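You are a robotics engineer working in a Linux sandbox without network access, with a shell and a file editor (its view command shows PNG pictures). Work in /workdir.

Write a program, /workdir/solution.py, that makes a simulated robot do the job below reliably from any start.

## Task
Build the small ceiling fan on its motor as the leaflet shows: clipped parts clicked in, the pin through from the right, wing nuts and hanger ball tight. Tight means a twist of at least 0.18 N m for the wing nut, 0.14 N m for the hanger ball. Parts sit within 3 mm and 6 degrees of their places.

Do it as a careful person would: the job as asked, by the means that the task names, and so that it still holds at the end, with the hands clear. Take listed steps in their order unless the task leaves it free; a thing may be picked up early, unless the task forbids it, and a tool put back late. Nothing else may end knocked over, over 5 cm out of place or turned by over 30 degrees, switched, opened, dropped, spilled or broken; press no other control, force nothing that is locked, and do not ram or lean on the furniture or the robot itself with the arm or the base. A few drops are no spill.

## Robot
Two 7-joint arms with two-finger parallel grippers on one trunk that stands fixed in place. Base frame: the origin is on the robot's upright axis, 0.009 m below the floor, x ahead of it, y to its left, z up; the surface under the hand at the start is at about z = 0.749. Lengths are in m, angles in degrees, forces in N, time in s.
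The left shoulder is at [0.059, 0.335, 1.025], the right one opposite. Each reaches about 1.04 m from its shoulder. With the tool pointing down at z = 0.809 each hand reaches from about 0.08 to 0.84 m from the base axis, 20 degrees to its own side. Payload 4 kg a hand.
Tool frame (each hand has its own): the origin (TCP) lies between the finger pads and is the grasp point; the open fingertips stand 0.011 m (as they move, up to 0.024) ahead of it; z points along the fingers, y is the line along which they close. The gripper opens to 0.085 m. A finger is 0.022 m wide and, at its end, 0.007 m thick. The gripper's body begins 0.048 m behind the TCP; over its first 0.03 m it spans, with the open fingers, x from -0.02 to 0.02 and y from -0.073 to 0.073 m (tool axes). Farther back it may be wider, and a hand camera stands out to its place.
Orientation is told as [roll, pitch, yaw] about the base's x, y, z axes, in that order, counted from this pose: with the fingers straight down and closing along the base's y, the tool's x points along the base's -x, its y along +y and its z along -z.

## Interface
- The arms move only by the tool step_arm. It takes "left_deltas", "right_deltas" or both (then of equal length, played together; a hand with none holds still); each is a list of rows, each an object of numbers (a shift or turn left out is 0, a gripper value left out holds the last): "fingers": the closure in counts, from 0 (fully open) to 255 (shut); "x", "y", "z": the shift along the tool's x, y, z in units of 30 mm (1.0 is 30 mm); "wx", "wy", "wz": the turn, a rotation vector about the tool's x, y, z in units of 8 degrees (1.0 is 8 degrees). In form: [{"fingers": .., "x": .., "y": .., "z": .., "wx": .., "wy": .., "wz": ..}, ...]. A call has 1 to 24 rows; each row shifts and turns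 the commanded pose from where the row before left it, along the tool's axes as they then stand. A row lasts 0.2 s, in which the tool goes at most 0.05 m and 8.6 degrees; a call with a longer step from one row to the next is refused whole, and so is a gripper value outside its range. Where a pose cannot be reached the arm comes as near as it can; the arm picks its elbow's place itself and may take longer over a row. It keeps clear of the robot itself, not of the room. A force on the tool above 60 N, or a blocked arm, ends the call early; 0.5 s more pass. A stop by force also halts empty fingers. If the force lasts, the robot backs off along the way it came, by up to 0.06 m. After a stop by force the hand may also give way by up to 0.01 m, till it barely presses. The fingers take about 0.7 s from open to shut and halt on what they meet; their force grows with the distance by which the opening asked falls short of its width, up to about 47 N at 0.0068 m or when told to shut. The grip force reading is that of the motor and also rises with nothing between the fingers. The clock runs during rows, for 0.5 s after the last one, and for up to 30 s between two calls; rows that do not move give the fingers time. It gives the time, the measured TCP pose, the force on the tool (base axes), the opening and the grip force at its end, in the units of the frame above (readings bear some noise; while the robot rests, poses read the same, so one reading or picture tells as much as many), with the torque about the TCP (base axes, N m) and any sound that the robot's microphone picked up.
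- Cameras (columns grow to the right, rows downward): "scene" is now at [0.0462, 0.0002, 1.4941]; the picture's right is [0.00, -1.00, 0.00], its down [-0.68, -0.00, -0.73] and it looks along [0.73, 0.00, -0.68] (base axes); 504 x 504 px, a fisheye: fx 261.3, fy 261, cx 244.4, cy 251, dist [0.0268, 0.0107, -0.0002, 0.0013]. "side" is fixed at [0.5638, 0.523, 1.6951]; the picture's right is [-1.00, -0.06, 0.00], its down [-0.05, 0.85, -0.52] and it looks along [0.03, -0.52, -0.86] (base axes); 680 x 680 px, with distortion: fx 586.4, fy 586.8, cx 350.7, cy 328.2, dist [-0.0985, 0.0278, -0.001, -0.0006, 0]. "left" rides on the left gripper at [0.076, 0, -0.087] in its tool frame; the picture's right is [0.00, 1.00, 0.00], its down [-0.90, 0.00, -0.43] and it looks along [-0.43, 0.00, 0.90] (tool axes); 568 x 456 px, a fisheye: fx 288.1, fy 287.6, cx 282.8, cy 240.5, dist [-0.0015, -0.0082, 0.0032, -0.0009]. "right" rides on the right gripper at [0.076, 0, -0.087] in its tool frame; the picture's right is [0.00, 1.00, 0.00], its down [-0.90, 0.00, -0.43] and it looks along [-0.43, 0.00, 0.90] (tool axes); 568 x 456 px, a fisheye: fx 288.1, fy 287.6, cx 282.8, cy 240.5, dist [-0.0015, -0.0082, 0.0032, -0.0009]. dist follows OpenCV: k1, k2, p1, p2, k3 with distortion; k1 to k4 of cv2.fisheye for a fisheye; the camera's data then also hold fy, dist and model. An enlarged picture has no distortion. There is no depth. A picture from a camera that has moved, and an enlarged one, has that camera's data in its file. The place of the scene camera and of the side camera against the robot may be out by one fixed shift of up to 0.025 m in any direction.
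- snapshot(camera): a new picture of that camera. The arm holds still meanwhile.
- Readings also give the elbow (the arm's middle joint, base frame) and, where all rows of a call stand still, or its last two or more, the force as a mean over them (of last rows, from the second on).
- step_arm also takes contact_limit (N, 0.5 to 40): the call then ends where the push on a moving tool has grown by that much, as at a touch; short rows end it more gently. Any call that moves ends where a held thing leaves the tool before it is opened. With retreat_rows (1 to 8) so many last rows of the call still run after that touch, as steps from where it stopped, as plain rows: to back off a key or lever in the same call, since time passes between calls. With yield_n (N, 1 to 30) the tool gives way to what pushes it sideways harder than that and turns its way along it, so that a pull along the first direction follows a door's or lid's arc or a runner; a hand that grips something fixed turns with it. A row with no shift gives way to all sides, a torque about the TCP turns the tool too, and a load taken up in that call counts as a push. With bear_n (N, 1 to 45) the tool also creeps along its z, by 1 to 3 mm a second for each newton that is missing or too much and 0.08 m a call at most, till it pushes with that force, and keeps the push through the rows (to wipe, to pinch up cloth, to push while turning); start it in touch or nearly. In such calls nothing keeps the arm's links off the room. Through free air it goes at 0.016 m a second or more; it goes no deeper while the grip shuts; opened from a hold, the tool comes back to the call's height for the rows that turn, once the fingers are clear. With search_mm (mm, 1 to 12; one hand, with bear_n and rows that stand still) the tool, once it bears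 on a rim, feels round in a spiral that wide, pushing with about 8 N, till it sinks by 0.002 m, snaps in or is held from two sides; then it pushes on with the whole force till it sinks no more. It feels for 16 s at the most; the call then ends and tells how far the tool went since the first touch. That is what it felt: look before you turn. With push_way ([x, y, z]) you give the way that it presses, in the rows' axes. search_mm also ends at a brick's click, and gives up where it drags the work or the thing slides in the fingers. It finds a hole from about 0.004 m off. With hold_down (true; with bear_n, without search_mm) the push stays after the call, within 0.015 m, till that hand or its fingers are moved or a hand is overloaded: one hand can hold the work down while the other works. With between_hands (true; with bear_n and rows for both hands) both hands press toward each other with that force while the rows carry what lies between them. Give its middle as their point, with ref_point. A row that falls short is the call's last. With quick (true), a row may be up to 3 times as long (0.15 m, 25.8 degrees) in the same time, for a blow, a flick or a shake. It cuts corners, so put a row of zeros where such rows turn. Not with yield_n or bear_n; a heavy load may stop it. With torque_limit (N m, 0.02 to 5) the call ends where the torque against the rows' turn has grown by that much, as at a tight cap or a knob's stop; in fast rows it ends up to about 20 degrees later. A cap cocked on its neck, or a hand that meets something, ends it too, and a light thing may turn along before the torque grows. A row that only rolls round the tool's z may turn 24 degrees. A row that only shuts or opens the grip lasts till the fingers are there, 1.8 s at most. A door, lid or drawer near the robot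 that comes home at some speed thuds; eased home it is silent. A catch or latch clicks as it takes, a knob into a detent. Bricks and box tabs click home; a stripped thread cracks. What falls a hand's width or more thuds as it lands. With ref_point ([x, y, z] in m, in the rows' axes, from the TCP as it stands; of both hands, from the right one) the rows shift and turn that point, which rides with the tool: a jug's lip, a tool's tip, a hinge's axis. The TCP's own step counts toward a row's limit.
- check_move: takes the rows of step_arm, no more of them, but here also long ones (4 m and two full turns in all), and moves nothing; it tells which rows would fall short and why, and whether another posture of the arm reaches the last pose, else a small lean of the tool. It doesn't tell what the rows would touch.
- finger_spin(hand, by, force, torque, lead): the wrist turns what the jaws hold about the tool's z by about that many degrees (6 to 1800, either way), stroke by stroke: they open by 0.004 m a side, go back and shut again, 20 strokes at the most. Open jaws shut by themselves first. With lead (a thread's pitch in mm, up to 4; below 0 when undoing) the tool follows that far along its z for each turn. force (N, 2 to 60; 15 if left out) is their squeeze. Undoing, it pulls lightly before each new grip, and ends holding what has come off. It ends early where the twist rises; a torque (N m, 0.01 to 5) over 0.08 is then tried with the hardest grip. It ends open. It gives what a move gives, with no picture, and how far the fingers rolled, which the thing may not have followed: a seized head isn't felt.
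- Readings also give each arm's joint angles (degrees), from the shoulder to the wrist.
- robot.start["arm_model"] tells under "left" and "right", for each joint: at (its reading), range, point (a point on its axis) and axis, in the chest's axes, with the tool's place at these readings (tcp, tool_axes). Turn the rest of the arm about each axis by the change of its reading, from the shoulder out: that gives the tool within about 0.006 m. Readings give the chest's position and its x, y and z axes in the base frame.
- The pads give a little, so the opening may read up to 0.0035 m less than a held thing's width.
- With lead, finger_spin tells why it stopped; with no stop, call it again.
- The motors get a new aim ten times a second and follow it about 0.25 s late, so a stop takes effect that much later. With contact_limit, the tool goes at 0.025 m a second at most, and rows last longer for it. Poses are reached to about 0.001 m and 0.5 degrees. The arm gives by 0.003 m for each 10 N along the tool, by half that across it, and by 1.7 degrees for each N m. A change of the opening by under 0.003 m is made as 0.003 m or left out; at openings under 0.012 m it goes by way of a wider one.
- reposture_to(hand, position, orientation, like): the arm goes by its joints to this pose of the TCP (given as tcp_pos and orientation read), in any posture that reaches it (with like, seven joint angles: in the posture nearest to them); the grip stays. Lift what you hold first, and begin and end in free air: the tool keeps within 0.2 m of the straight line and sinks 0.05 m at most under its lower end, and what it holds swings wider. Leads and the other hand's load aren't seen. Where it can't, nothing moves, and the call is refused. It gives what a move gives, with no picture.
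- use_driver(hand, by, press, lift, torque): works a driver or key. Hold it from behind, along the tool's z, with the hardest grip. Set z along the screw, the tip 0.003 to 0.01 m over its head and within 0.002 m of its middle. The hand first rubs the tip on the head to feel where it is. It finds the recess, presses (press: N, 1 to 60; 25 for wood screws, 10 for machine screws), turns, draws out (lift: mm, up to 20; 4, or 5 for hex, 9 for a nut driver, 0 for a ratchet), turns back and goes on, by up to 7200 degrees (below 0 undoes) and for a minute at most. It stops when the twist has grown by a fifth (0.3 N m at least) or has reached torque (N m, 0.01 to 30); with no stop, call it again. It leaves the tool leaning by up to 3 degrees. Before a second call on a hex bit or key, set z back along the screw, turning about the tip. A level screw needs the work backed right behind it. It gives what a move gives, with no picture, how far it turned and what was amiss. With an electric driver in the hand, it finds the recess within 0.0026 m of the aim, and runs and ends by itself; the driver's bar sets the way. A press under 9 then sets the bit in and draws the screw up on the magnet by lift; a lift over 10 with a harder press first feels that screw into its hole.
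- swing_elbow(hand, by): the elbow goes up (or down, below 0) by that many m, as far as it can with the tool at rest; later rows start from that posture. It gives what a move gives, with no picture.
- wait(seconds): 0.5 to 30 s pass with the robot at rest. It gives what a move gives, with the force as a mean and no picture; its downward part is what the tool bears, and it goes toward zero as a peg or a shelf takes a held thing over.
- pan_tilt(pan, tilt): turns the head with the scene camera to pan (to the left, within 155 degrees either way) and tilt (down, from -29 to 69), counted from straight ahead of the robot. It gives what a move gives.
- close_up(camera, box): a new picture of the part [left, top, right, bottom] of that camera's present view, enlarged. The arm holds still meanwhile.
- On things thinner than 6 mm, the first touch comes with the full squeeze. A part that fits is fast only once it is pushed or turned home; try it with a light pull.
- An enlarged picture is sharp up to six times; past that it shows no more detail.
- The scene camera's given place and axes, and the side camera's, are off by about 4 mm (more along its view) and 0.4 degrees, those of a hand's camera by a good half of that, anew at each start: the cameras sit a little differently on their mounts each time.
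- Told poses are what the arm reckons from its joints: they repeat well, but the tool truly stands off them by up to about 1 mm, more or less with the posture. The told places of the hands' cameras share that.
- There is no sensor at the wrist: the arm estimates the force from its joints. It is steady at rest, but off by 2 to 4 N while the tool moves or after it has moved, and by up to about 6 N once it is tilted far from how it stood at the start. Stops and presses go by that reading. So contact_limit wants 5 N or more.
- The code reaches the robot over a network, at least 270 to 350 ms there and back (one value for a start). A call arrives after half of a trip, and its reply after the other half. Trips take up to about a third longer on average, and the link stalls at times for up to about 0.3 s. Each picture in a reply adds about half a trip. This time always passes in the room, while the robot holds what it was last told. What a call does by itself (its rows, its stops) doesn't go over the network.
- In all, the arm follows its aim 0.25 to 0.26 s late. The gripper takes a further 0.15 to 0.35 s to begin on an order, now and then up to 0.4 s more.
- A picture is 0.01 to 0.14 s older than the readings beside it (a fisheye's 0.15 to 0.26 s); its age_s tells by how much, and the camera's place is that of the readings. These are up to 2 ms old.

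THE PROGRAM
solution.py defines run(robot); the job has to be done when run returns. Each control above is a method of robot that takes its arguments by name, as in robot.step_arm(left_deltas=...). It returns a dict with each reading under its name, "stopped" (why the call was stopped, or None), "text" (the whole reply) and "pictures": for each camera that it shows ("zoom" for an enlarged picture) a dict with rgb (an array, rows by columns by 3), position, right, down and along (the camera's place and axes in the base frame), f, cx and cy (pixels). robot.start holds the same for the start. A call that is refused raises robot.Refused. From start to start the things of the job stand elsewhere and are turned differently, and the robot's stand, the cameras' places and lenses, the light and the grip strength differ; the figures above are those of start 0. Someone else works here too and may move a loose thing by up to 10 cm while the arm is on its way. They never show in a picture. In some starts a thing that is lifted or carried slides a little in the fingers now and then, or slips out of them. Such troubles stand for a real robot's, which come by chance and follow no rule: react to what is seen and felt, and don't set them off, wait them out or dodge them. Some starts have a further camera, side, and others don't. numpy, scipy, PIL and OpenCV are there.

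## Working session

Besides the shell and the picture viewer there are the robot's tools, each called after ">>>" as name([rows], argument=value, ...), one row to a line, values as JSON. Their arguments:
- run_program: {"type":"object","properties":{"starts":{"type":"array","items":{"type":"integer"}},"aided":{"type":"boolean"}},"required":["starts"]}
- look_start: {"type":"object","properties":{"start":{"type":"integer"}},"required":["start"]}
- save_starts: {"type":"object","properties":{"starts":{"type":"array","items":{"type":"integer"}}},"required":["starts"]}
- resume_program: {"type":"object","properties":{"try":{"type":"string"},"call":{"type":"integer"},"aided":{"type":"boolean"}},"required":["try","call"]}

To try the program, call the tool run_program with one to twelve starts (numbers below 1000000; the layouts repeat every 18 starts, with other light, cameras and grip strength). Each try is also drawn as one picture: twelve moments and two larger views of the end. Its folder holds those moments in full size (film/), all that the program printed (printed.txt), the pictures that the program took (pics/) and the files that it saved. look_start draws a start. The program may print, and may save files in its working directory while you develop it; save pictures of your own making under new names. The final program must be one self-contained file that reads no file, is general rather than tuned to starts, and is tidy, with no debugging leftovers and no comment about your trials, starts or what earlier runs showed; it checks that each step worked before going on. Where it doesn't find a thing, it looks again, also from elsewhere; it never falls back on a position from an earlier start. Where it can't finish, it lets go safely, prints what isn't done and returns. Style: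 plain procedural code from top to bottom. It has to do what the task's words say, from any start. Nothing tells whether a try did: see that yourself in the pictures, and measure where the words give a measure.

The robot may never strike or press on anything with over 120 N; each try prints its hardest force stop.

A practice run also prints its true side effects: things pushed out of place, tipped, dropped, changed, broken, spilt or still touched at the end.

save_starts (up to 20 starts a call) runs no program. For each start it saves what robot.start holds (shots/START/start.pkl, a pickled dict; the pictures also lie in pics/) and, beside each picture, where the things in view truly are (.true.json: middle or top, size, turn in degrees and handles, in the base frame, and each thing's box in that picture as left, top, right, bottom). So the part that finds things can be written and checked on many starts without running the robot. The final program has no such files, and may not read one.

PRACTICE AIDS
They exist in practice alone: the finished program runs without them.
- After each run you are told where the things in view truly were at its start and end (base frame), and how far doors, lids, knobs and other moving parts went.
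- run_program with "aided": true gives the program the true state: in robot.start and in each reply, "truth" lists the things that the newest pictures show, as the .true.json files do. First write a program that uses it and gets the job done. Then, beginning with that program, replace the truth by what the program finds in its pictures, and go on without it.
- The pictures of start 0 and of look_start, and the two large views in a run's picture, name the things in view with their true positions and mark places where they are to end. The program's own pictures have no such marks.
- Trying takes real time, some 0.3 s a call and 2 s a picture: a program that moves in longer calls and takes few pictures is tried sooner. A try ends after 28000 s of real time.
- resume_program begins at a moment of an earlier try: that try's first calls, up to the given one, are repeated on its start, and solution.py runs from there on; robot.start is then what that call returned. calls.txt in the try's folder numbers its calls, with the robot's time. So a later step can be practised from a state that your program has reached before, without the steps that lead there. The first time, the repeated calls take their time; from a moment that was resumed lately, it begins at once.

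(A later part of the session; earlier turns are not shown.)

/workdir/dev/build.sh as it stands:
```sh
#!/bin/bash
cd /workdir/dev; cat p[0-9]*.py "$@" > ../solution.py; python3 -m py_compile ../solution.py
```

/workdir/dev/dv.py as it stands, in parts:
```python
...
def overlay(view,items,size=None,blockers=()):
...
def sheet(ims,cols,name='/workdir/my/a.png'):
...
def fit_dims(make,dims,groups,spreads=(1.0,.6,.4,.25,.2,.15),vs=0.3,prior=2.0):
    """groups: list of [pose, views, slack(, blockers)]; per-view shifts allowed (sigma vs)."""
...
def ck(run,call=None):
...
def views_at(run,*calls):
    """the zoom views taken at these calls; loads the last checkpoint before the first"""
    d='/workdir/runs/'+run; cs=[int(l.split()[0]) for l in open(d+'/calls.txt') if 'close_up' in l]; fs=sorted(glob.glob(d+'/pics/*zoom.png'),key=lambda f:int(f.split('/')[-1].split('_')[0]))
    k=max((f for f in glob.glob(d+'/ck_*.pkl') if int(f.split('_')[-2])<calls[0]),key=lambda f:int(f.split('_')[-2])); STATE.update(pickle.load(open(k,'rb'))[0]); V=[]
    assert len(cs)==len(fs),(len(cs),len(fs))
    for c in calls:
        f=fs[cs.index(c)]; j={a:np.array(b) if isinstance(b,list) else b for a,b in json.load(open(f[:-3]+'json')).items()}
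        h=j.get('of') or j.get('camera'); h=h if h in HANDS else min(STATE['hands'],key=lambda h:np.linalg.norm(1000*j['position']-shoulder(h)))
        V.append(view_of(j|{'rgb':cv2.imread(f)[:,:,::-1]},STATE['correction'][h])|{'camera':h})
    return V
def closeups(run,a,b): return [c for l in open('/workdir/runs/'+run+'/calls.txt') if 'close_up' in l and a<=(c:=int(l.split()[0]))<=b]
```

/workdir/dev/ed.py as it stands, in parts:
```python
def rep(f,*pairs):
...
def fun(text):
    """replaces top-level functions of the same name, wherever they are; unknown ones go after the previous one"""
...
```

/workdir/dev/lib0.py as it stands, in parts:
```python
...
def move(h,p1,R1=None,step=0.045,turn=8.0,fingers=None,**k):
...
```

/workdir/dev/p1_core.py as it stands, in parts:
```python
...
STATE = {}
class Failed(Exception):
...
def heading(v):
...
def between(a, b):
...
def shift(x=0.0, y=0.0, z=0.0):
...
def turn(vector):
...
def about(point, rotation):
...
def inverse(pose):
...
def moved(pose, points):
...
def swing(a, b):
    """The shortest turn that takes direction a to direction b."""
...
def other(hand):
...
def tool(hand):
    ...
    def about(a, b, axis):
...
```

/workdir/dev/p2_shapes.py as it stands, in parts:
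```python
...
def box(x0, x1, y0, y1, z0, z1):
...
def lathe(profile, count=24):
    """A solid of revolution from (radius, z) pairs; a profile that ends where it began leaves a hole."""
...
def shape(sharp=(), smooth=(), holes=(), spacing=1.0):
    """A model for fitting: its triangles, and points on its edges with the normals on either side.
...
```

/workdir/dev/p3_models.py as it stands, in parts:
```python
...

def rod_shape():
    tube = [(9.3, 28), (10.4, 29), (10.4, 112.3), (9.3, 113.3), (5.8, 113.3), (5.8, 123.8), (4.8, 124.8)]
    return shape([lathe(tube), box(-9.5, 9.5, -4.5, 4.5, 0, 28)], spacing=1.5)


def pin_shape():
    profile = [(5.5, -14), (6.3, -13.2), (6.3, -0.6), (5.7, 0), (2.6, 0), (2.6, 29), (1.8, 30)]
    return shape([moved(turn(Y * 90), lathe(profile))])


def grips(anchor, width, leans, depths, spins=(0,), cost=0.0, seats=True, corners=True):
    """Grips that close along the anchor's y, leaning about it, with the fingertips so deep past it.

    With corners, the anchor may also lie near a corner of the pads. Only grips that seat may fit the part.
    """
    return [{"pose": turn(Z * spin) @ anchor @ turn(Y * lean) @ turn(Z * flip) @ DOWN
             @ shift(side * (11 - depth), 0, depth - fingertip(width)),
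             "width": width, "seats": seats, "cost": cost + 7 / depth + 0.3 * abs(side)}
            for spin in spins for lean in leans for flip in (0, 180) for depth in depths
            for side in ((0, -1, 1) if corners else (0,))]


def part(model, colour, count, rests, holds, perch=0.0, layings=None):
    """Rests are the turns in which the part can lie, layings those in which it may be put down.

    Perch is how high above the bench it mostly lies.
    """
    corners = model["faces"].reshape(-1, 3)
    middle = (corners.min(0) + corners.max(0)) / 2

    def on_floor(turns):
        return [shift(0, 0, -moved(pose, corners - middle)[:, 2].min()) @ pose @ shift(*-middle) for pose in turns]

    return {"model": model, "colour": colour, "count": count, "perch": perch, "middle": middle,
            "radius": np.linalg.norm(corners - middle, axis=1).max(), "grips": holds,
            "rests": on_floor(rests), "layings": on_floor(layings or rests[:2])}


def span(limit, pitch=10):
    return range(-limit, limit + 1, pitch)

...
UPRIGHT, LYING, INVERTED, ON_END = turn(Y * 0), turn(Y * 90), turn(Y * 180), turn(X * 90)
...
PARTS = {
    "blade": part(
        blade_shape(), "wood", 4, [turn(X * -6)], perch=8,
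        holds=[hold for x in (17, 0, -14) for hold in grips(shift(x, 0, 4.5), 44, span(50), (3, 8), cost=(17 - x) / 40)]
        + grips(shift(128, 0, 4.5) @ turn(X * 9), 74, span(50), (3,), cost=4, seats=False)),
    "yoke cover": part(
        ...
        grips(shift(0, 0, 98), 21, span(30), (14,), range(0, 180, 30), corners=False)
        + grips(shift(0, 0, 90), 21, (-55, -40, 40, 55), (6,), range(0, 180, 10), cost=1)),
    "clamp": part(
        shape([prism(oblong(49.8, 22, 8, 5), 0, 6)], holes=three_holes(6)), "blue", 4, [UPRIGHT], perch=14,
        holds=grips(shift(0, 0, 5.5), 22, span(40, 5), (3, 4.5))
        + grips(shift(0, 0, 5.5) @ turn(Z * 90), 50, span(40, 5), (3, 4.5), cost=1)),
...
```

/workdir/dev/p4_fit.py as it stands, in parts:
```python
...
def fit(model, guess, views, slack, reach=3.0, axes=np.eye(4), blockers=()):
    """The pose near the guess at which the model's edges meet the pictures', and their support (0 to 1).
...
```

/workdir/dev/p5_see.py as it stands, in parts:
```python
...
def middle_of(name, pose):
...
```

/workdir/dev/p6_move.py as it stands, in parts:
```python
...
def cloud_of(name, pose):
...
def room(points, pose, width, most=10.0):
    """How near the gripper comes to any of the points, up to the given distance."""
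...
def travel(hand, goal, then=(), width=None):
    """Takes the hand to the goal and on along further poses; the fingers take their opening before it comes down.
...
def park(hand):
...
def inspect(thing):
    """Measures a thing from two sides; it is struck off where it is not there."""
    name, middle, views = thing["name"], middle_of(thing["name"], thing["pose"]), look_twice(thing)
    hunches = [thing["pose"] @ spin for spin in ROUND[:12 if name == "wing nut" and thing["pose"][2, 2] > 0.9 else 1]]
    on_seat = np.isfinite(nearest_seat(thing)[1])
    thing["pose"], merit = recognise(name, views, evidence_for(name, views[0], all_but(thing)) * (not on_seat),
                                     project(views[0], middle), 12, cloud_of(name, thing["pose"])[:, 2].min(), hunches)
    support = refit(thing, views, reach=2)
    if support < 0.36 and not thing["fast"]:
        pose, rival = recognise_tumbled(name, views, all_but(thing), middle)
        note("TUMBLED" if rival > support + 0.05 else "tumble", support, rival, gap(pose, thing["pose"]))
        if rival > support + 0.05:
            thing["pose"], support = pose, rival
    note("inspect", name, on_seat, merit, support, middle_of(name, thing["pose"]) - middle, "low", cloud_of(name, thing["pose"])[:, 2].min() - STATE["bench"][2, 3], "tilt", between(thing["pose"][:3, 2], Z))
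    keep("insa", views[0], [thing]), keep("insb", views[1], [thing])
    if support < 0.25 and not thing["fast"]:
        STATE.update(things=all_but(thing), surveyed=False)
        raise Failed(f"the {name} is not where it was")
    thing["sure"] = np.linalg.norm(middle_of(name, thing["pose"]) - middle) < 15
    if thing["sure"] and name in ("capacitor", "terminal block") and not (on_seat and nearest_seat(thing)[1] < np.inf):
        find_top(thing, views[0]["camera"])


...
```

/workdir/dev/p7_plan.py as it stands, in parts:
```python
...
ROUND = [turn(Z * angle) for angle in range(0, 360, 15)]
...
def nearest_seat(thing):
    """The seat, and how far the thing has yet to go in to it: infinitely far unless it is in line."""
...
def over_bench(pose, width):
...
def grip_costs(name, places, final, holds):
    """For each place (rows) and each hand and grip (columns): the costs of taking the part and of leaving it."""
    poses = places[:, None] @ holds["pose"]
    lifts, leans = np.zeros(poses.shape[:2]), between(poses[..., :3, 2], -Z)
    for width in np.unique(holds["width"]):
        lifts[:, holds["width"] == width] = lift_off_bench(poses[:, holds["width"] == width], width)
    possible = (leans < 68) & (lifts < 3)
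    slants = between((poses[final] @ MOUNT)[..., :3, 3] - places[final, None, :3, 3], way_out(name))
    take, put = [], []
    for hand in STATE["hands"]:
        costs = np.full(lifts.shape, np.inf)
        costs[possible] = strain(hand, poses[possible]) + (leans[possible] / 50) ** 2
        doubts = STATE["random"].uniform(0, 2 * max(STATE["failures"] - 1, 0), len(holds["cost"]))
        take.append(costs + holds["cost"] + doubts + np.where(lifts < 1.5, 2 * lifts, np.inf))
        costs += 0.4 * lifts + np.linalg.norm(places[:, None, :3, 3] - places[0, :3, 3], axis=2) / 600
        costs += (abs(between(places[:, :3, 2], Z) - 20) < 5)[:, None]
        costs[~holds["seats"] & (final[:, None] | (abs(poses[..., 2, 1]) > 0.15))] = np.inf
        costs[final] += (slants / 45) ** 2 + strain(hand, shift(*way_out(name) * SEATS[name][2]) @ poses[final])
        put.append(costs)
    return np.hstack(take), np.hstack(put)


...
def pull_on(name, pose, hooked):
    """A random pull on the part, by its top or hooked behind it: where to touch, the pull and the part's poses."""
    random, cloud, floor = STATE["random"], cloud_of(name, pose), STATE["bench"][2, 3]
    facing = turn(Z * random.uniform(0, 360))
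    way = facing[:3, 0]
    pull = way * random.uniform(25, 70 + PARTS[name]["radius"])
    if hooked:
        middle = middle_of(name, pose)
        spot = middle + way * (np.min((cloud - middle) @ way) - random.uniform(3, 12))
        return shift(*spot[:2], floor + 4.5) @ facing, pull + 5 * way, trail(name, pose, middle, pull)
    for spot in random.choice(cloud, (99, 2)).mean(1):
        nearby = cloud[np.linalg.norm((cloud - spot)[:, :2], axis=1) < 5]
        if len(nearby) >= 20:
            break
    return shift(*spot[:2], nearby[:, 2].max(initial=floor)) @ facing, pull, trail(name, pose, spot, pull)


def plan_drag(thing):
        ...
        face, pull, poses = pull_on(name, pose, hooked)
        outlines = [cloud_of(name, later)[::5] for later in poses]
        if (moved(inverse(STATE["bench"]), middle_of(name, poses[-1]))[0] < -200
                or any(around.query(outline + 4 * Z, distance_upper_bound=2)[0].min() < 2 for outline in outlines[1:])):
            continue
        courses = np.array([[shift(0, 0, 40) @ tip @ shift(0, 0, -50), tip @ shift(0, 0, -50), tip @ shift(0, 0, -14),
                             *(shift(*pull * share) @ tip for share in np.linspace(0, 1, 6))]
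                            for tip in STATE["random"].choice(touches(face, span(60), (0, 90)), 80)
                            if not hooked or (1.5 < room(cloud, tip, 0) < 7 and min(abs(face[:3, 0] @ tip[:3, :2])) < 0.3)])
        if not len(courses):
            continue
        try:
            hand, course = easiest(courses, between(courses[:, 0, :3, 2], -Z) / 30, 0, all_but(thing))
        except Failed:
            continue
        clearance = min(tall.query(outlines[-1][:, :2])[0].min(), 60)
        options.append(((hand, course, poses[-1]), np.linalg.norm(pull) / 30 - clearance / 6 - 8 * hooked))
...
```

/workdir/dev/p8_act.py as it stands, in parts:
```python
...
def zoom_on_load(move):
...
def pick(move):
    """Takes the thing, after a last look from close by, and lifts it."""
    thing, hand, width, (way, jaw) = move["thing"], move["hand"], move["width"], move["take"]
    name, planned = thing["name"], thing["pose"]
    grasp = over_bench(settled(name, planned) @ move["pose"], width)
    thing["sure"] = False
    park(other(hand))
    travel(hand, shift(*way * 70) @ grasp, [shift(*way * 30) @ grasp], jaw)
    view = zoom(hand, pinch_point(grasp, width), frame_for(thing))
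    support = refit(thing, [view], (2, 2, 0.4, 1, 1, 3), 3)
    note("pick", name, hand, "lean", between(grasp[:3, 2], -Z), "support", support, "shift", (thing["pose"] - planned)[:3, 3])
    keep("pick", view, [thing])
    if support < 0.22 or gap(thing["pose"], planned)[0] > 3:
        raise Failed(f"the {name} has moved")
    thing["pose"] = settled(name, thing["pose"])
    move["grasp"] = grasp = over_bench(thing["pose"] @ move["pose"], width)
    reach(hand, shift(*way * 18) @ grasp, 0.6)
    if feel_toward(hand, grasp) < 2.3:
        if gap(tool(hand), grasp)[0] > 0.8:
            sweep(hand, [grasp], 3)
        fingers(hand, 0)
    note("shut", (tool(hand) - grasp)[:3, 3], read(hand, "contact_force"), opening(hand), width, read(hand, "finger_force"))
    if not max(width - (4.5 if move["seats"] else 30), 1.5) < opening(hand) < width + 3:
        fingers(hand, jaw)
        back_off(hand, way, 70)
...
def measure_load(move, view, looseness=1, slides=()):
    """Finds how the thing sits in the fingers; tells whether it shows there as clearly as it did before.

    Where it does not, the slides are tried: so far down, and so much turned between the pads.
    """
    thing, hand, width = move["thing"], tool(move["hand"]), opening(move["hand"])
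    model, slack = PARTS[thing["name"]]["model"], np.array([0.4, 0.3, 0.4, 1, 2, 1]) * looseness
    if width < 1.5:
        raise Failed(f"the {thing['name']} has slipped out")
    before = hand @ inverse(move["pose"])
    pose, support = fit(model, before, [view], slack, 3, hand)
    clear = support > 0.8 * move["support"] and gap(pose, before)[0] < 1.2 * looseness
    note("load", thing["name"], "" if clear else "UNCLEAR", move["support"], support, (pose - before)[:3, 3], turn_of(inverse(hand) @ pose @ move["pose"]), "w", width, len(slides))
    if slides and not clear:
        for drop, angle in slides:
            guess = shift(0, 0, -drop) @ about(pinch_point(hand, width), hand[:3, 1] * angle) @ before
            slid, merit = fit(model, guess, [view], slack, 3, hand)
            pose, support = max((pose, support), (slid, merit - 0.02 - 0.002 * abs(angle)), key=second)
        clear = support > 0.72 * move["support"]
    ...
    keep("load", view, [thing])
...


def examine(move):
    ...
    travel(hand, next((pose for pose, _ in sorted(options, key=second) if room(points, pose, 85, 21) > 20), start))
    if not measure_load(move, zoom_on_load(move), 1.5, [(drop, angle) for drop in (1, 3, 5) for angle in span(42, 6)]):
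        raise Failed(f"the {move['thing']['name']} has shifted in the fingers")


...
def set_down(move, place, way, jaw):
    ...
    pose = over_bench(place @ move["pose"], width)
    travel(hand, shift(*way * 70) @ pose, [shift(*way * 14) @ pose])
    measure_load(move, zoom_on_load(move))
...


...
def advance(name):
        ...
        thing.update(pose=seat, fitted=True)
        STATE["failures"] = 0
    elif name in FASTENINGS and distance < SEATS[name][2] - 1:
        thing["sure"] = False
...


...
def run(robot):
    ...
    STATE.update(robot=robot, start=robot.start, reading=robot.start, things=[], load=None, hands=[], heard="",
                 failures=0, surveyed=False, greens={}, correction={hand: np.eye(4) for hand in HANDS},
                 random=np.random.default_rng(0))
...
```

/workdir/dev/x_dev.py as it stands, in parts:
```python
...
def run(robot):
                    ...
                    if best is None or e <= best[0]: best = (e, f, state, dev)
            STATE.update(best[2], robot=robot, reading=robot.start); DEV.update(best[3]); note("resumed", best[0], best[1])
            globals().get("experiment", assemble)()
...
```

```bash
cd /workdir; sed -n '/^def pick/,/^def measure/p' bak/026/p8_act.py | grep -v "note\|keep" | tail -22; V="joints\|CHECKPOINT\|   err \|stroke\|feel None\|STOPPED.*torque\|plan" ./L 030 7 1700 9999| grep -A200 "inspect downrod" | cut -c1-130 | grep -v "feel TOUCH" | head -90
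```

```text
    view = zoom(hand, pinch_point(grasp, width), frame_for(thing))
    support = refit(thing, [view], (2, 2, 0.4, 1, 1, 3), 3)
    if support < 0.22 or gap(thing["pose"], planned)[0] > 3:
        raise Failed(f"the {name} has moved")
    move["origin"], grasp = thing["pose"], over_bench(settled(name, thing["pose"]) @ move["pose"], width)
    reach(hand, shift(*way * 18) @ grasp, 0.6)
    if feel_toward(hand, grasp) < 2.3:
        if gap(tool(hand), grasp)[0] > 0.8:
            sweep(hand, [grasp], 3)
        fingers(hand, 0)
    if not max(width - (4.5 if move["seats"] else 30), 1.5) < opening(hand) < move["span"] + 3:
        fingers(hand, jaw)
        back_off(hand, way, 70)
        raise Failed(f"the fingers did not get hold of the {name}")
    off_middle = moved(inverse(tool(hand)), pinch_point(grasp, width))[1]
    move["pose"], STATE["load"] = inverse(thing["pose"]) @ tool(hand) @ shift(0, off_middle), move
    back_off(hand, way, 70 if way[2] < 0.99 else 45 if name == "downrod" else 25)
    move["support"] = 0.35
    measure_load(move, zoom_on_load(move), 3)


def measure_load(move, view, looseness=1, slides=()):
1718 t3228 inspect downrod False 0.70 0.51 [0.27 0.06 -0.25] low 5.32 tilt 0.72
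1724 t3238 pick downrod right lean 9.35 support 0.55 shift [-0.28 0.31 -0.01]
1729 t3245 shut [-0.08 -0.21 0.71] [-0.6 -0.5 1. ] 20.80 21 42.9
1732 t3248 load downrod 0.35 0.44 [-0.26 0.02 -0.05] [-0.11 -0.36 0.68] w 20.80 0
1737 t3256 load downrod UNCLEAR 0.44 0.34 [-0.02 -0.05 -0.02] [0.1 -0.13 0.01] w 20.80 0
1737 t3256 motor 0.55 [0.02 -0.24 0.11]
1741 t3261 load downrod 0.44 0.42 [-0.15 0.08 0.01] [-0.43 -0.04 1.11] w 20.80 45
1745 t3266 load downrod UNCLEAR 0.42 0.31 [0.01 -0.07 -0.03] [0.17 -0.16 0.05] w 20.80 0
1745 t3266 motor 0.55 [0.02 -0.15 0.13]
1751 t3274 CAUGHT downrod [0. 0. 0.] 28.88
1756 t3280 CAUGHT downrod [-1.29 0.77 0. ] 28.87
1761 t3286 CAUGHT downrod [1.29 -0.77 0. ] 30.88
1764 t3290 CAUGHT downrod [-0.77 -1.29 0. ] 30.97
1769 t3297 CAUGHT downrod [0.77 1.29 0. ] 28.87
1774 t3303 CAUGHT downrod [-2.58 1.54 0. ] 31.08
1779 t3309 CAUGHT downrod [2.58 -1.54 0. ] 28.49
1784 t3315 load downrod 0.42 0.37 [-0.42 0.05 0.11] [0.01 -0.33 0.37] w 20.80 45
1788 t3320 load downrod UNCLEAR 0.37 0.24 [-0.03 0.13 -0.02] [-0.09 -0.52 -0.01] w 20.80 0
1788 t3320 motor 0.55 [0.02 0. 0.2 ]
1793 t3327 CAUGHT downrod [0. 0. 0.] 28.43
1798 t3333 CAUGHT downrod [-1.29 0.76 0. ] 30.72
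1803 t3340 CAUGHT downrod [1.29 -0.76 0. ] 28.54
1808 t3346 CAUGHT downrod [-0.76 -1.29 0. ] 28.62
1813 t3352 CAUGHT downrod [0.76 1.29 0. ] 28.45
1818 t3358 CAUGHT downrod [-2.59 1.52 0. ] 30.63
1823 t3365 CAUGHT downrod [2.59 -1.52 0. ] 28.23
1824 t3366 FAILED advance (downrod) the downrod does not go on
1827 t3371 short (8.85 0.66) [7.4 37.2 8. 85.6 -0.9 49.2 -23.6] (542.62 -5.16 48.24 -28.90)
1829 t3372 load downrod 0.37 0.30 [0.14 0.04 -0.02] [-0.16 -0.65 0.02] w 20.80 0
1829 t3372 err!!! load downrod [3. -0.94 -1.98] tilt 2/5
1834 t3378 let go downrod 0.08 (0.08 0.43) inf
1834 t3378 err!!! left downrod [-38.53 53.88 74.62] tilt 2/95
1844 t3393 TUMBLED 0.09 0.20 (62.60 140.43)
1844 t3393 inspect downrod False -0.28 0.20 [25.68 -37.25 -26.14] low 4.29 tilt 25.35
1844 t3393 err!!! insb downrod [-12.84 16.63 48.48] tilt 25/95
1844 t3393 FAILED advance (downrod) the downrod is not where it was
1910 t3504 stock 0 False ((downrod 0.82)) MISSING ()
1919 t3527 tumble 0.26 0.29 (112.57 171.34)
1919 t3527 inspect downrod False 0.56 0.26 [1.07 -0.01 0.53] low -12.01 tilt 83.81
1919 t3527 err!!! insb downrod [0.01 -0.85 -9.71] tilt 84/95
1920 t3537 FAILED advance (downrod) the downrod can be neither taken nor drawn out
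1928 t3549 TUMBLED 0.20 0.36 (25.91 42.07)
1928 t3549 inspect downrod False 0.50 0.36 [-1.95 0.81 10.07] low 0.02 tilt 95.14
1929 t3559 drag options 30 (0 4 54 54 56 56 56 56 56 57 57 57 57 57 58 58 58 59 59 59 59 60 60 60 60 60 60 61 61 63)
1937 t3586 DRAG 2.3 [88.02 40.69 0. ] None [721.4 -342.2 794.8] [-1.8 -0.6 2. ] [0.11 -0.37 0.11] w0.0
1938 t3588 FAILED advance (downrod) the downrod had to be drawn out first
2005 t3697 stock 0 False ((downrod 0.81)) MISSING ()
2006 t3711 UNTANGLE
2016 t3730 inspect downrod False 0.63 0.44 [0.65 0.17 -1.67] low 0.21 tilt 91.62
2016 t3730 err!!! insb downrod [-1.78 0.94 1.5 ] tilt 92/90
2017 t3733 drag options 24 (1 1 2 2 3 4 4 4 8 53 53 56 56 57 57 58 58 58 58 59 60 60 61 62)
2024 t3753 DRAG 2.8 [75.46 52.63 0. ] None [721.2 -324.7 791.1] [-1.1 0.4 0.5] [0.07 -0.35 0.09] w0.0
2025 t3755 FAILED advance (downrod) the downrod had to be drawn out first
2034 t3770 inspect downrod False 0.58 0.41 [-14.29 -16.72 -0.28] low -0.42 tilt 89.69
2034 t3770 err!!! insb downrod [5.89 -0.41 -0.31] tilt 90/90
2043 t3785 inspect downrod False 0.56 0.39 [-0.36 0.08 0.2 ] low -0.19 tilt 89.72
2043 t3785 err!!! insb downrod [5.53 -0.33 -0.11] tilt 90/90
2044 t3788 drag options 24 (2 2 3 4 5 5 7 9 12 54 54 55 55 57 57 57 58 58 58 59 59 59 60 61)
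2053 t3815 DRAG 3.4 [-53.11 -105.91 0. ] None [693.2 -474.5 791.4] [-0.5 0.8 1.2] [0. -0.17 0.07] w0.0
2054 t3817 FAILED advance (downrod) the downrod had to be drawn out first
2064 t3838 TUMBLED 0.03 0.45 (88.37 141.64)
2064 t3838 inspect downrod False -0.31 0.45 [-15.37 43.11 3.59] low 0.04 tilt 94.16
2074 t3865 tumble 0.34 0.36 (0.57 47.31)
2074 t3865 inspect downrod False 0.55 0.34 [0.18 -0.11 -0.56] low -0.64 tilt 94.34
2075 t3875 drag options 30 (1 6 6 7 8 9 10 53 53 53 53 54 56 56 56 58 58 58 58 58 59 59 59 59 60 60 60 60 61 61)
2082 t3896 DRAG 2.3 [72.98 67.7 0. ] None [719.6 -314.2 794. ] [-2.2 -0.6 -0.8] [0.12 -0.47 0.15] w0.0
2083 t3898 FAILED advance (downrod) the downrod had to be drawn out first
2092 t3912 TUMBLED 0.03 0.29 (116.90 119.09)
2092 t3912 inspect downrod False -0.28 0.29 [7.09 -42.25 -3.15] low -3.47 tilt 94.70
2092 t3912 err!!! insb downrod [31.75 -1.11 -2.51] tilt 95/94
2101 t3934 tumble 0.30 0.29 (113.40 178.11)
2101 t3934 inspect downrod False 0.52 0.30 [-9.63 0.43 1.77] low -0.23 tilt 86.84
2101 t3934 err!!! insb downrod [22.12 -0.68 -0.74] tilt 87/94
2107 t3952 pick downrod right lean 36.83 support 0.36 shift [-0.48 -0.27 -0.09]
2107 t3952 err!!! pick downrod [21.62 -0.77 -1.4 ] tilt 87/94
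2111 t3957 shut [0.01 -0.36 -0.18] [-2.5 -2.8 2.8] 20.80 21 43.0
2114 t3960 load downrod 0.35 0.37 [0.27 0.39 0.25] [-0.25 -2.19 0.75] w 20.80 0
2114 t3960 err!!! load downrod [21.38 -0.26 -1.18] tilt 88/94
2120 t3973 load downrod UNCLEAR 0.37 0.30 [0.09 -0.01 0.12] [0.34 1.32 -0.37] w 20.80 0
2120 t3973 err!!! load downrod [-0.54 -0.12 -21.81] tilt 0/178
2120 t3973 motor 0.48 [-0.45 0.39 -0.2 ]
2124 t3978 load downrod 0.37 0.36 [-0.04 -0.04 -0.24] [0.3 0.41 -0.25] w 20.80 45
2124 t3978 err!!! load downrod [0.73 -0.62 -21.43] tilt 1/178
2128 t3984 load downrod 0.36 0.32 [0. 0.03 -0.09] [0.2 -0.1 -0.17] w 20.80 0
2128 t3984 err!!! load downrod [0.35 0.3 -22.11] tilt 0/178
2128 t3984 motor 0.50 [-0.26 0.24 -0.18]
2133 t3992 CAUGHT downrod [0. 0. 0.] 8.67
2138 t3998 CAUGHT downrod [1.39 -0.56 0. ] 8.75
2143 t4004 CAUGHT downrod [-1.39 0.56 0. ] 8.48
2148 t4010 CAUGHT downrod [0.56 1.39 0. ] 9.91
```

```bash
cd /workdir; ./L 030 7 1718 1757 | cut -c1-150; ./K 030 7 4 330 1718 1724 1732 1737 1741 1829 1834 2016 2101
```

```text
1718 t3228 inspect downrod False 0.70 0.51 [0.27 0.06 -0.25] low 5.32 tilt 0.72
1718 t3228 err insb downrod [-0.7 -0.02 -0.59] tilt 1/0
1719 t3230 plan downrod {hand:right cost:1.12 final:True seats:True width:21 take:([0. 0. 1.] 35) put:([0. 0. 1.] 35)}
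1724 t3238 pick downrod right lean 9.35 support 0.55 shift [-0.28 0.31 -0.01]
1724 t3238 err pick downrod [-0.7 -0.22 -0.61] tilt 1/0
1727 t3243 feel None [0.12 0.09 -1.19] [-0.9 -0.3 1.2]
1729 t3245 shut [-0.08 -0.21 0.71] [-0.6 -0.5 1. ] 20.80 21 42.9
1732 t3248 load downrod 0.35 0.44 [-0.26 0.02 -0.05] [-0.11 -0.36 0.68] w 20.80 0
1732 t3248 err load downrod [-0.79 0.42 -0.28] tilt 1/0
1733 t3250 == CHECKPOINT picked downrod
1737 t3256 load downrod UNCLEAR 0.44 0.34 [-0.02 -0.05 -0.02] [0.1 -0.13 0.01] w 20.80 0
1737 t3256 err load downrod [-0.49 0.09 -0.64] tilt 0/1
1737 t3256 motor 0.55 [0.02 -0.24 0.11]
1741 t3261 load downrod 0.44 0.42 [-0.15 0.08 0.01] [-0.43 -0.04 1.11] w 20.80 45
1741 t3261 err load downrod [-0.27 0.85 -0.92] tilt 0/1
1745 t3266 load downrod UNCLEAR 0.42 0.31 [0.01 -0.07 -0.03] [0.17 -0.16 0.05] w 20.80 0
1745 t3266 err load downrod [-0.6 0.93 -0.42] tilt 0/1
1745 t3266 motor 0.55 [0.02 -0.15 0.13]
1749 t3271 feel TOUCH [-0.13 0.39 30.08] [-2. 0. -0.1]
1750 t3273 feel TOUCH [-0.7 0.2 28.88] [-1.7 0. 0.3]
1751 t3274 feel TOUCH [0.1 0. 28.88] [-1.9 0.1 0. ]
1751 t3274 CAUGHT downrod [0. 0. 0.] 28.88
1755 t3279 feel TOUCH [-0.04 -0.18 28.88] [-0.8 -0.3 0.4]
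1756 t3280 feel TOUCH [0. 0.1 28.87] [-0.6 -0.4 0.7]
1756 t3280 CAUGHT downrod [-1.29 0.77 0. ] 28.87
```

View /workdir/my/a.png

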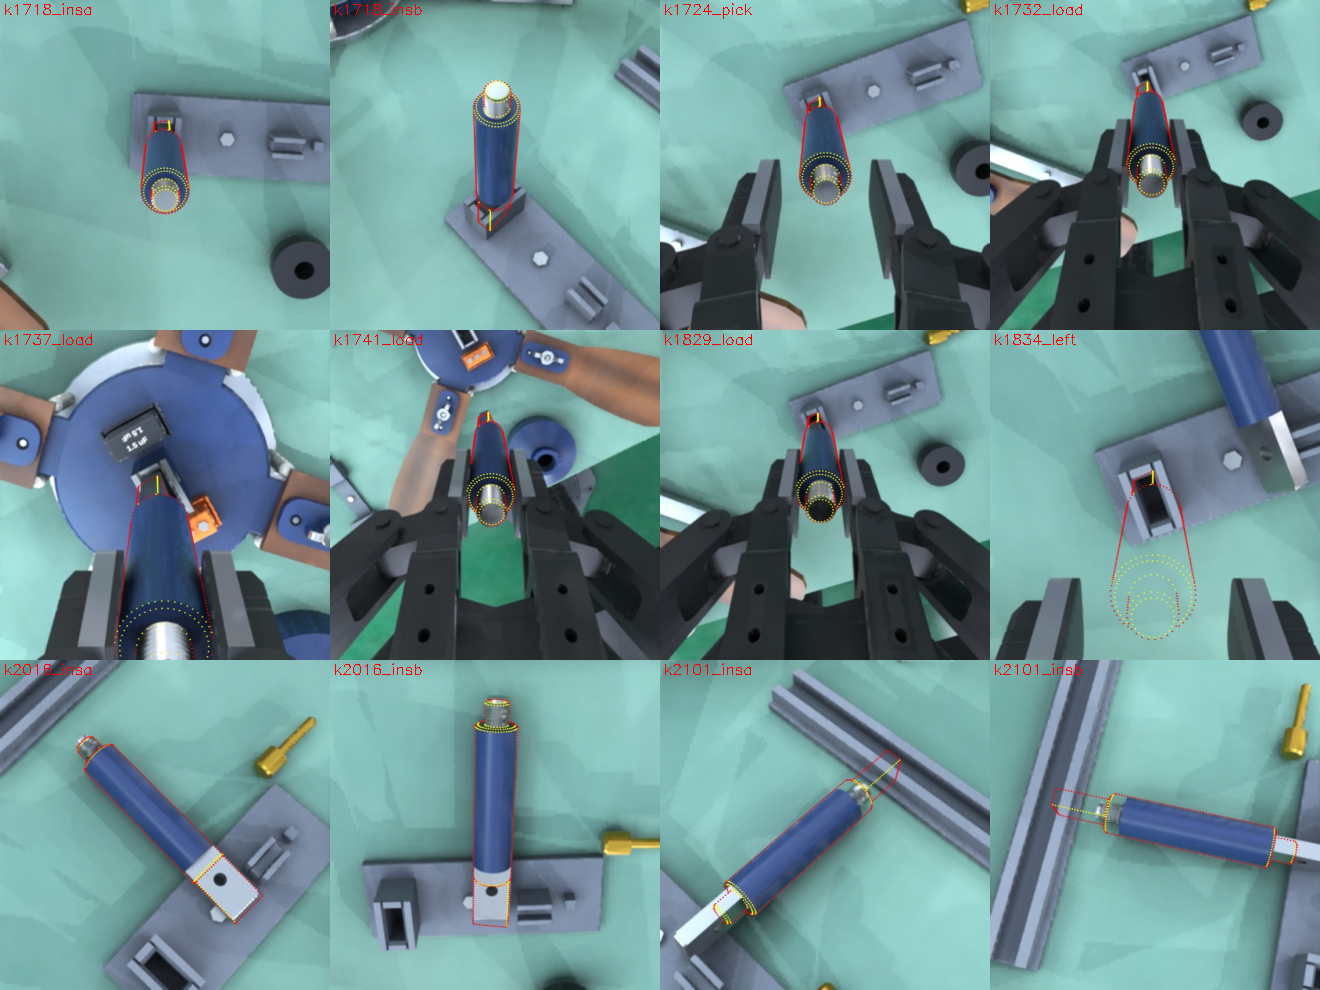

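```bash
cd /workdir; ./P <<'E'
from ed import *
rep('dv','''    assert len(cs)==len(fs),(len(cs),len(fs))
''','''    cs=cs[len(cs)-len(fs):]
''')
E
cat > /tmp/c.py <<'E'
from dv import *
def make(a,b,c,d,e,f,g,hz,hr):
    tube=[(d-.5,c),(d,c+.5),(d,e-1),(d-1.1,e),(f,e),(f,g-1),(f-1,g)]
    bore=moved(shift(0,0,hz)@turn(X*90),lathe([(hr,-b-.05),(hr,b+.05)],16))
    return shape([lathe(tube),box(-a,a,-b,b,0,c),bore],spacing=1.5)
G=[]
for c in (2016,2074,1928,2043):
    V=views_at('030_start7',*closeups('030_start7',c-20,c)[-2:]); ck('030_start7',c+1); t=[t for t in STATE['things'] if t['name']=='downrod'][0]
    M=make(9.5,4.5,34,10.4,113.3,5.8,124.8,18.8,3.2)
    p,s=max((fit(M,t['pose']@turn(Z*r)@shift(0,0,z),V,[8,8,8,20,20,20],3) for r in range(0,180,15) for z in (-6,0,6)),key=second); print(s)
    G.append([p,V,[5,5,5,10,10,10]])
M,d=fit_dims(make,[9.5,4.5,34,10.4,113.3,5.8,124.8,18.8,3.2],G)
sheet([overlay(v,[(M,g[0])],330) for g in G for v in g[1]],4)
E
./P /tmp/c.py
```

```text
0.46906574600153905
0.3991609670583107
0.40695145804189675
0.44251423470508433
dims [  9.94   4.07  33.4   10.29 111.7    5.68 124.73  18.78   3.33] score 0.52 shift rms 0.08 [ 611.93 -377.26  760.11] tilt 90.0 yaw 84.4
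```

View /workdir/my/a.png

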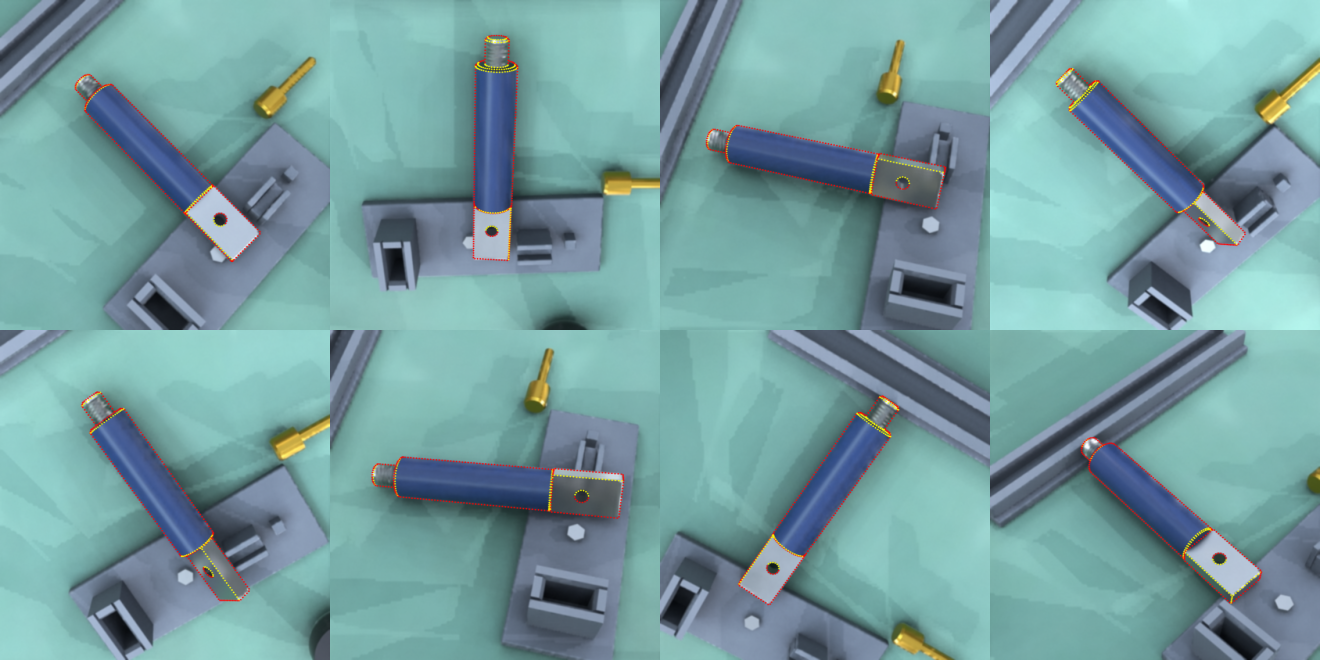

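```bash
cd /workdir; ./P <<'E'
from ed import *
fun('''
def rod_shape():
    tube = [(10.3, 33.4), (10.3, 111.2), (5.7, 111.2), (5.7, 123.7), (4.7, 124.7)]
    bore = moved(shift(0, 0, 18.8) @ turn(X * 90), lathe([(3.3, -4.15), (3.3, 4.15)], 16))
    return shape([lathe(tube), box(-9.9, 9.9, -4.1, 4.1, 0, 33.4), bore], spacing=1.5)


def settled(name, pose):
    """The pose, laid exactly into the rest that it is close to.

    A lying nut is levelled at its lower wing. The downrod stands only in slots, which run along the bench's x.
    """
    kind, middle, floor, dip = PARTS[name], middle_of(name, pose), STATE["bench"][2, 3], 0
    if name == "pin":
        back = Z if abs(pose[2, 0]) < 0.9 else -STATE["bench"][:3, 0]
        pose = pose @ turn(X * -heading(back @ pose[:3, [2, 1]]))
    if name == "downrod" and pose[2, 2] > 0.97:
        pose = pose @ turn(Z * (heading(STATE["bench"][:3, 0]) - heading(pose[:3, 0])))
    if name == "wing nut" and abs(pose[2, 2]) < 0.7:
        pose, dip = pose @ turn(Z * heading(-pose[2])), min(18 * abs(pose[2, 1]), 4.8)
    for rest in kind["rests"] if name not in ("blade", "downrod") else ():
        up = pose[:3, :3] @ rest[2, :3]
        for perch in (0, kind["perch"]):
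            rise = floor + perch + middle_of(name, rest)[2] - middle[2]
            if between(up, Z) < {"pin": 3, "wing nut": 13}.get(name, 8) and -4 < -rise < 2:
                return shift(0, 0, rise - dip * (abs(rest[2, 2]) < 0.1)) @ about(middle, swing(up, Z)) @ pose
    return afloat(name, shift(0, 0, -dip) @ pose)


def afloat(name, pose):
    """The pose, raised where the part would reach into the bench."""
    return shift(0, 0, max(STATE["bench"][2, 3] - cloud_of(name, pose)[:, 2].min(), 0)) @ pose


def mix_ups(name, pose):
    """The pose and those that are easily taken for it."""
    if name == "wing nut" and pose[2, 2] > 0.9:
        return [pose @ spin for spin in ROUND[:12]]
    if name == "downrod" and pose[2, 2] < 0.9:
        return [pose @ about(72 * Z, X * flip) @ shift(0, 0, slide) @ spin
                for flip in (0, 180) for slide in span(18, 6) for spin in ROUND[:12:2]]
    return [pose]
''')
rep('p6','''    hunches = [thing["pose"] @ spin for spin in ROUND[:12 if name == "wing nut" and thing["pose"][2, 2] > 0.9 else 1]]
    on_seat = np.isfinite(nearest_seat(thing)[1])
''','''    hunches, on_seat = mix_ups(name, thing["pose"]), np.isfinite(nearest_seat(thing)[1])
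''')
rep('p3','''range(0, 180, 10), cost=1)),
    "clamp"''','''range(0, 180, 10), cost=1)
        + grips(shift(0, 0, 65), 21, range(60, 121, 15), (6,), range(0, 360, 10), seats=False, corners=False),
        layings=[LYING @ turn(Z * roll) for roll in range(0, 180, 10)]),
    "clamp"''')
rep('p7','''        doubts = STATE["random"].uniform(0, 2 * max(STATE["failures"] - 1, 0), len(holds["cost"]))
''','','''    take, put = [], []
    for hand''','''    take, put, doubts = [], [], np.zeros(lifts.shape)
    for grasp in STATE["tried"]:
        doubts[0] += 5 * (np.linalg.norm((poses[0] - grasp) / [0.4, 0.4, 0.4, 40], axis=(1, 2)) < 1)
    for hand''','1.5 < room(cloud, tip, 0) < 7','3 < room(cloud, tip, 0) < 9','random.uniform(3, 12))','random.uniform(3, 16))')
rep('p8','''    thing["pose"] = settled(name, thing["pose"])
    move["grasp"] = grasp = over_bench(thing["pose"] @ move["pose"], width)
''','''    move["grasp"] = grasp = over_bench(settled(name, thing["pose"]) @ move["pose"], width)
    thing["pose"] = afloat(name, settled(name, thing["pose"]))
''','''    thing["sure"] = False
    park(other(hand))
    travel(hand, shift(*way * 70) @ grasp''','''    thing["sure"] = False
    STATE["tried"].append(grasp)
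    park(other(hand))
    travel(hand, shift(*way * 70) @ grasp''','''        STATE["failures"] = 0
''','''        STATE.update(failures=0, tried=[])
''','failures=0, surveyed=False,','failures=0, tried=[], surveyed=False,',
'''the slides are tried: so far down, and so much turned between the pads.''','''the slides are tried: each a shift, and a turn between the pads.''',
'''        for drop, angle in slides:
            guess = shift(0, 0, -drop) @''','''        for slide, angle in slides:
            guess = shift(*slide) @''',
'''    if not measure_load(move, zoom_on_load(move), 1.5, [(drop, angle) for drop in (1, 3, 5) for angle in span(42, 6)]):''',
'''    former_up = (tool(hand) @ inverse(move["grasp"]))[:3, 2]
    slides = [(slide, angle) for slide in (-Z, -3 * Z, -5 * Z, 4 * former_up, -4 * former_up) for angle in span(42, 6)]
    if not measure_load(move, zoom_on_load(move), 1.5, slides):''',
'''    travel(hand, shift(*way * 70) @ pose, [shift(*way * 14) @ pose])''','''    travel(hand, shift(*way * 70) @ pose, [shift(*way * (32 if move["thing"]["name"] == "downrod" else 14)) @ pose])''')
rep('x_dev','STATE.update(best[2], robot=robot, reading=robot.start);','STATE.update(best[2], robot=robot, reading=robot.start); STATE.setdefault("tried", []); STATE["failures"] = 0;')
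E
dev/build.sh x_dev.py; V="joints\|CHECKPOINT\|   err \|stroke\|feel None\|STOPPED.*torque\|plan" ./L 030 7 1350 1700 | grep "CAUGHT\|FITTED\|FAILED\|UNCL" | cut -c1-120
```

```text
1368 t2512 load wing nut UNCLEAR 0.35 0.24 [-0.46 -0.06 0.28] [-0.11 1.65 -0.08] w 30.70 0
1378 t2530 CAUGHT wing nut [0. 0. 0.] 4.57
1383 t2536 CAUGHT wing nut [0.7 -1.33 0. ] 4.70
1388 t2542 CAUGHT wing nut [-0.7 1.33 0. ] 4.68
1393 t2548 CAUGHT wing nut [1.33 0.7 0. ] 4.56
1399 t2555 CAUGHT wing nut [-1.33 -0.7 0. ] 4.47
1404 t2561 CAUGHT wing nut [1.39 -2.66 0. ] 4.43
1493 t2759 FITTED wing nut [0.45 1. 0.11] 0.66 failures 5
1593 t2964 FITTED wing nut [-1.18 -0.08 0.07] 0.47 failures 0
```

>>> resume_program(try="026_start10", call=1394, aided=true)

```text
start 10: the program ran to its end; ended at 3418 s after 527 calls; force stops 0; side effects: none; picture: runs/031_start10/film.png
truly, at the start (base frame, m): small blade middle [0.643, -0.187, 0.763], turned 41.0 degrees; blade clamp middle [0.391, -0.772, 0.761], turned -49.0 degrees; small blade middle [0.702, -0.255, 0.763], turned 41.0 degrees; blade clamp middle [0.342, -0.812, 0.761], turned -40.0 degrees; small blade middle [0.761, -0.323, 0.763], turned 41.0 degrees; blade clamp middle [0.303, -0.848, 0.761], turned -56.0 degrees; small blade middle [0.82, -0.391, 0.763], turned 41.0 degrees; blade clamp middle [0.264, -0.882, 0.761], turned -49.0 degrees; short downrod middle [0.285, -0.658, 0.813], turned -139.0 degrees; clevis pin middle [0.262, -0.51, 0.751], turned -111.0 degrees; yoke cover middle [0.188, -0.597, 0.772], turned -140.0 degrees; ceiling canopy middle [0.022, -0.769, 0.761], turned -53.0 degrees; wing nut middle [0.315, -0.706, 0.751], turned 28.0 degrees; wing nut middle [0.454, -0.767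, 0.753], turned -60.0 degrees; wing nut middle [0.212, -0.802, 0.753], turned -62.0 degrees; wing nut middle [0.073, -0.84, 0.751], turned -73.0 degrees
truly, at the end (base frame, m): small blade middle [0.339, -0.511, 0.8], turned 175.0 degrees; blade clamp middle [0.487, -0.609, 0.805], turned -94.0 degrees; small blade middle [0.482, -0.677, 0.8], turned -95.0 degrees; blade clamp middle [0.58, -0.529, 0.805], turned -5.0 degrees; small blade middle [0.507, -0.369, 0.8], turned 84.0 degrees; blade clamp middle [0.408, -0.517, 0.805], turned -4.0 degrees; small blade middle [0.648, -0.535, 0.8], turned -5.0 degrees; blade clamp middle [0.499, -0.437, 0.805], turned -95.0 degrees; short downrod middle [0.494, -0.523, 0.86], turned 39.0 degrees; clevis pin middle [0.493, -0.524, 0.816], turned -138.0 degrees; yoke cover middle [0.494, -0.523, 0.825], turned -109.0 degrees; ceiling canopy middle [0.494, -0.522, 0.87], turned -25.0 degrees; wing nut middle [0.579, -0.529, 0.817], turned -68.0 degrees; wing nut middle [0.487, -0.609, 0.817], turned 124.0 degrees; wing nut middle [0.408, -0.517, 0.817], turned 90.0 degrees; wing nut middle [0.499, -0.437, 0.817], turned -44.0 degrees
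Setback: the pin had to be drawn out first.
Setback: the pin is not where it was.
Setback: the fingers did not get hold of the pin.
Setback: the fingers did not get hold of the pin.
Setback: the fingers did not get hold of the pin.
The fan is built.
```

```bash
cd /workdir; cat > Q <<'E'
#!/bin/bash
# Q run start [from to]: terse log
V="joints\|CHECKPOINT\|   err \|stroke\|feel None\|STOPPED.*torque\|plan\|UNTANGLE\| motor \|gripped\| press \|SOUND heard snap${X:+\|$X}" W=${W:-130} /workdir/L "$@" | sed 's/^\([0-9]*\) t[0-9]* /\1 /; s/wing nut/nut/g; s/terminal block/block/g'
E
chmod +x Q; ./Q 031 10 | head -120
```

```text
1394 resumed 0.50 /workdir/runs/026_start10/ck_1394_2391.1.pkl
1402 inspect pin False 0.94 0.49 [0.01 -0.27 0.61] low 0.10 tilt 8.19
1403 drag options 30 (-3 -2 -2 0 0 0 5 10)
1410 DRAG -0.0 [-24.28 -88.44 0. ] None [392. -656.2 775.2] [1.9 -0.8 2.4] [-0.04 0.25 0.32] w0.0
1411 FAILED advance (pin) the pin had to be drawn out first
1421 tumble 0.01 -0.15 (78.69 173.15)
1421 inspect pin False -0.49 0.01 [-0.29 1.29 -0.31] low -0.26 tilt 8.29
1421 err!!! insb pin [-7.43 -80.34 -1.17] tilt 8/109
1421 FAILED advance (pin) the pin is not where it was
1482 stock 0 False () MISSING ()
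1491 inspect pin False 0.94 0.51 [0.2 -0.49 1.24] low 0.99 tilt 0.86
1497 pick pin right lean 65.00 support 0.45 shift [0.04 0. -0.01]
1501 shut [0.18 -3.21 0.68] [-0.1 -4.8 7.5] 58.00 44 1.0
1503 FAILED advance (pin) the fingers did not get hold of the pin
1512 inspect pin False 0.85 0.41 [0.19 0.45 -0.57] low -0.74 tilt 0.56
1519 pick pin right lean 65.00 support 0.46 shift [-0.12 0.29 -0.02]
1522 feel TOUCH [-1.07 -2.58 1.38] [-0.9 -2.6 4.1]
1522 shut [-1.07 -2.58 1.38] [-0.9 -2.6 4.1] 50.40 44 0.0
1524 FAILED advance (pin) the fingers did not get hold of the pin
1591 stock 0 False ((pin 0.67)) MISSING ()
1599 tumble 0.34 0.35 (0.68 94.66)
1599 inspect pin False 0.71 0.34 [3.83 2.12 2.11] low 1.03 tilt 1.16
1605 pick pin right lean 65.00 support 0.46 shift [-0.38 -0.12 0. ]
1609 shut [-1.21 -2.25 1.18] [-1.7 -4.8 7. ] 57.70 44 1.6
1611 FAILED advance (pin) the fingers did not get hold of the pin
1621 inspect pin False 0.89 0.46 [-0.26 -0.24 1.34] low 1.73 tilt 2.63
1627 pick pin right lean 65.00 support 0.53 shift [-0.24 0. -0. ]
1633 shut [-0.72 0.06 -0.52] [-2.7 -2.8 6.4] 44.00 44 46.4
1636 load pin 0.35 0.52 [0.68 1.06 0.78] [0.67 -0.63 -1.21] w 44.00 0
1642 load pin 0.52 0.53 [-0.16 0.08 -0.06] [0.04 -0.09 -0.07] w 44.00 0
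1647 let go pin 0.20 (0.77 0.09) inf
1647 err!!! left pin [4.99 -3.99 0.53] tilt 0/173
1660 inspect pin False 0.78 0.42 [-3.68 4.25 -0.1 ] low 0.69 tilt 0.97
1667 pick pin right lean 20.00 support 0.56 shift [-0.31 -0.22 0.03]
1672 shut [0.06 -0.17 0.98] [0.4 -1.3 0.9] 12.90 12.60 47.5
1675 load pin 0.35 0.55 [0.08 -0.07 0.34] [0.01 -0.24 -0.1 ] w 12.90 0
1680 load pin 0.55 0.59 [-0.03 0.09 0.04] [-0.07 -0.11 -0.19] w 12.90 0
1688 let go pin 0.51 (0.85 0.67) 7.49
1711 inspect pin True 0.42 0.51 [0.29 1.22 -0.32] low 64.69 tilt 1.34
1712 FITTED pin [1.02 0.68 -0.5 ] 1.34 failures 5
1720 inspect yoke cover False 0.91 0.48 [0.68 -0.62 0.46] low -0.41 tilt 0.18
1729 sway 0.44 [0.49 1.68 -0.11] [0.16 0.75 120. ]
1734 pick yoke cover right lean 30.00 support 0.54 shift [-0.43 0.19 0.05]
1738 shut [0.13 0.09 0.16] [0. -2.4 -2.7] 33.90 34 45.3
1741 load yoke cover 0.35 0.62 [0.1 -0.14 -0.15] [0.06 -0.19 0.05] w 33.90 0
1746 load yoke cover 0.62 0.56 [-0.1 0.01 -0. ] [0.1 0.19 0.06] w 33.90 0
1754 let go yoke cover 0.44 (0.49 0.17) 0.25
1755 FITTED yoke cover [-1. 0.1 0.25] 0.08 failures 0
1764 inspect canopy False 0.91 0.44 [-0.43 -0.27 0.45] low -0.11 tilt 0.38
1773 sway 0.38 [-2.29 -1.01 -0.16] [-2.47 -1.84 119.96]
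1778 pick canopy right lean 14.82 support 0.40 shift [-0.54 0.34 0.09]
1782 shut [-0.24 -0.77 0.65] [0.2 -1.2 -2.1] 4.50 4 42.7
1785 load canopy 0.35 0.55 [-0.64 -0.67 0.7 ] [-1.82 -0.57 -0.2 ] w 4.50 0
1790 load canopy 0.55 0.56 [-0.24 -0.03 0.23] [0.09 0.1 0.04] w 4.50 0
1798 let go canopy 0.47 (0.09 0.55) 0.67
1799 FITTED canopy [0.47 0.77 0.67] 0.17 failures 0
1808 inspect hanger ball False 0.96 0.50 [0.18 -0.61 0.23] low 0.03 tilt 0.10
1817 sway 0.42 [-1. -0.26 -0.17] [-1.27 -1.16 119.99]
1822 pick hanger ball right lean 20.00 support 0.53 shift [-0.41 0.08 0.07]
1825 shut [0.3 -0.35 0.31] [0.3 -0.7 0.8] 40.00 40 46.8
1828 load hanger ball 0.35 0.65 [0.05 -0.07 0.18] [0.45 -0.42 0.15] w 40.00 0
1833 load hanger ball UNCLEAR 0.65 0.45 [-0.12 0.01 0.1 ] [-0.15 0.42 -0.06] w 40.00 0
1837 load hanger ball 0.65 0.60 [-0.1 -0.23 0.12] [0.27 0.1 0.1 ] w 40.00 75
1841 load hanger ball UNCLEAR 0.60 0.45 [-0.03 0.1 0.04] [-0.36 0.03 -0.13] w 40.00 0
1849 let go hanger ball 0.50 (0.51 0.17) 6.10
1907 confirm 15 row 3 (right hand): TORQUE [493.8 -524.3 947.2] [-0.5 -1.7 -1. ] [0.37 -0.23 0.01] w39.2
1918 inspect hanger ball True 0.39 0.40 [0.33 0.81 0.22] low 163.84 tilt 0.89
1919 FITTED hanger ball [0.55 0.43 0.22] 0.89 failures 0
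1921 real time 1135.26 cpu 188.71
```

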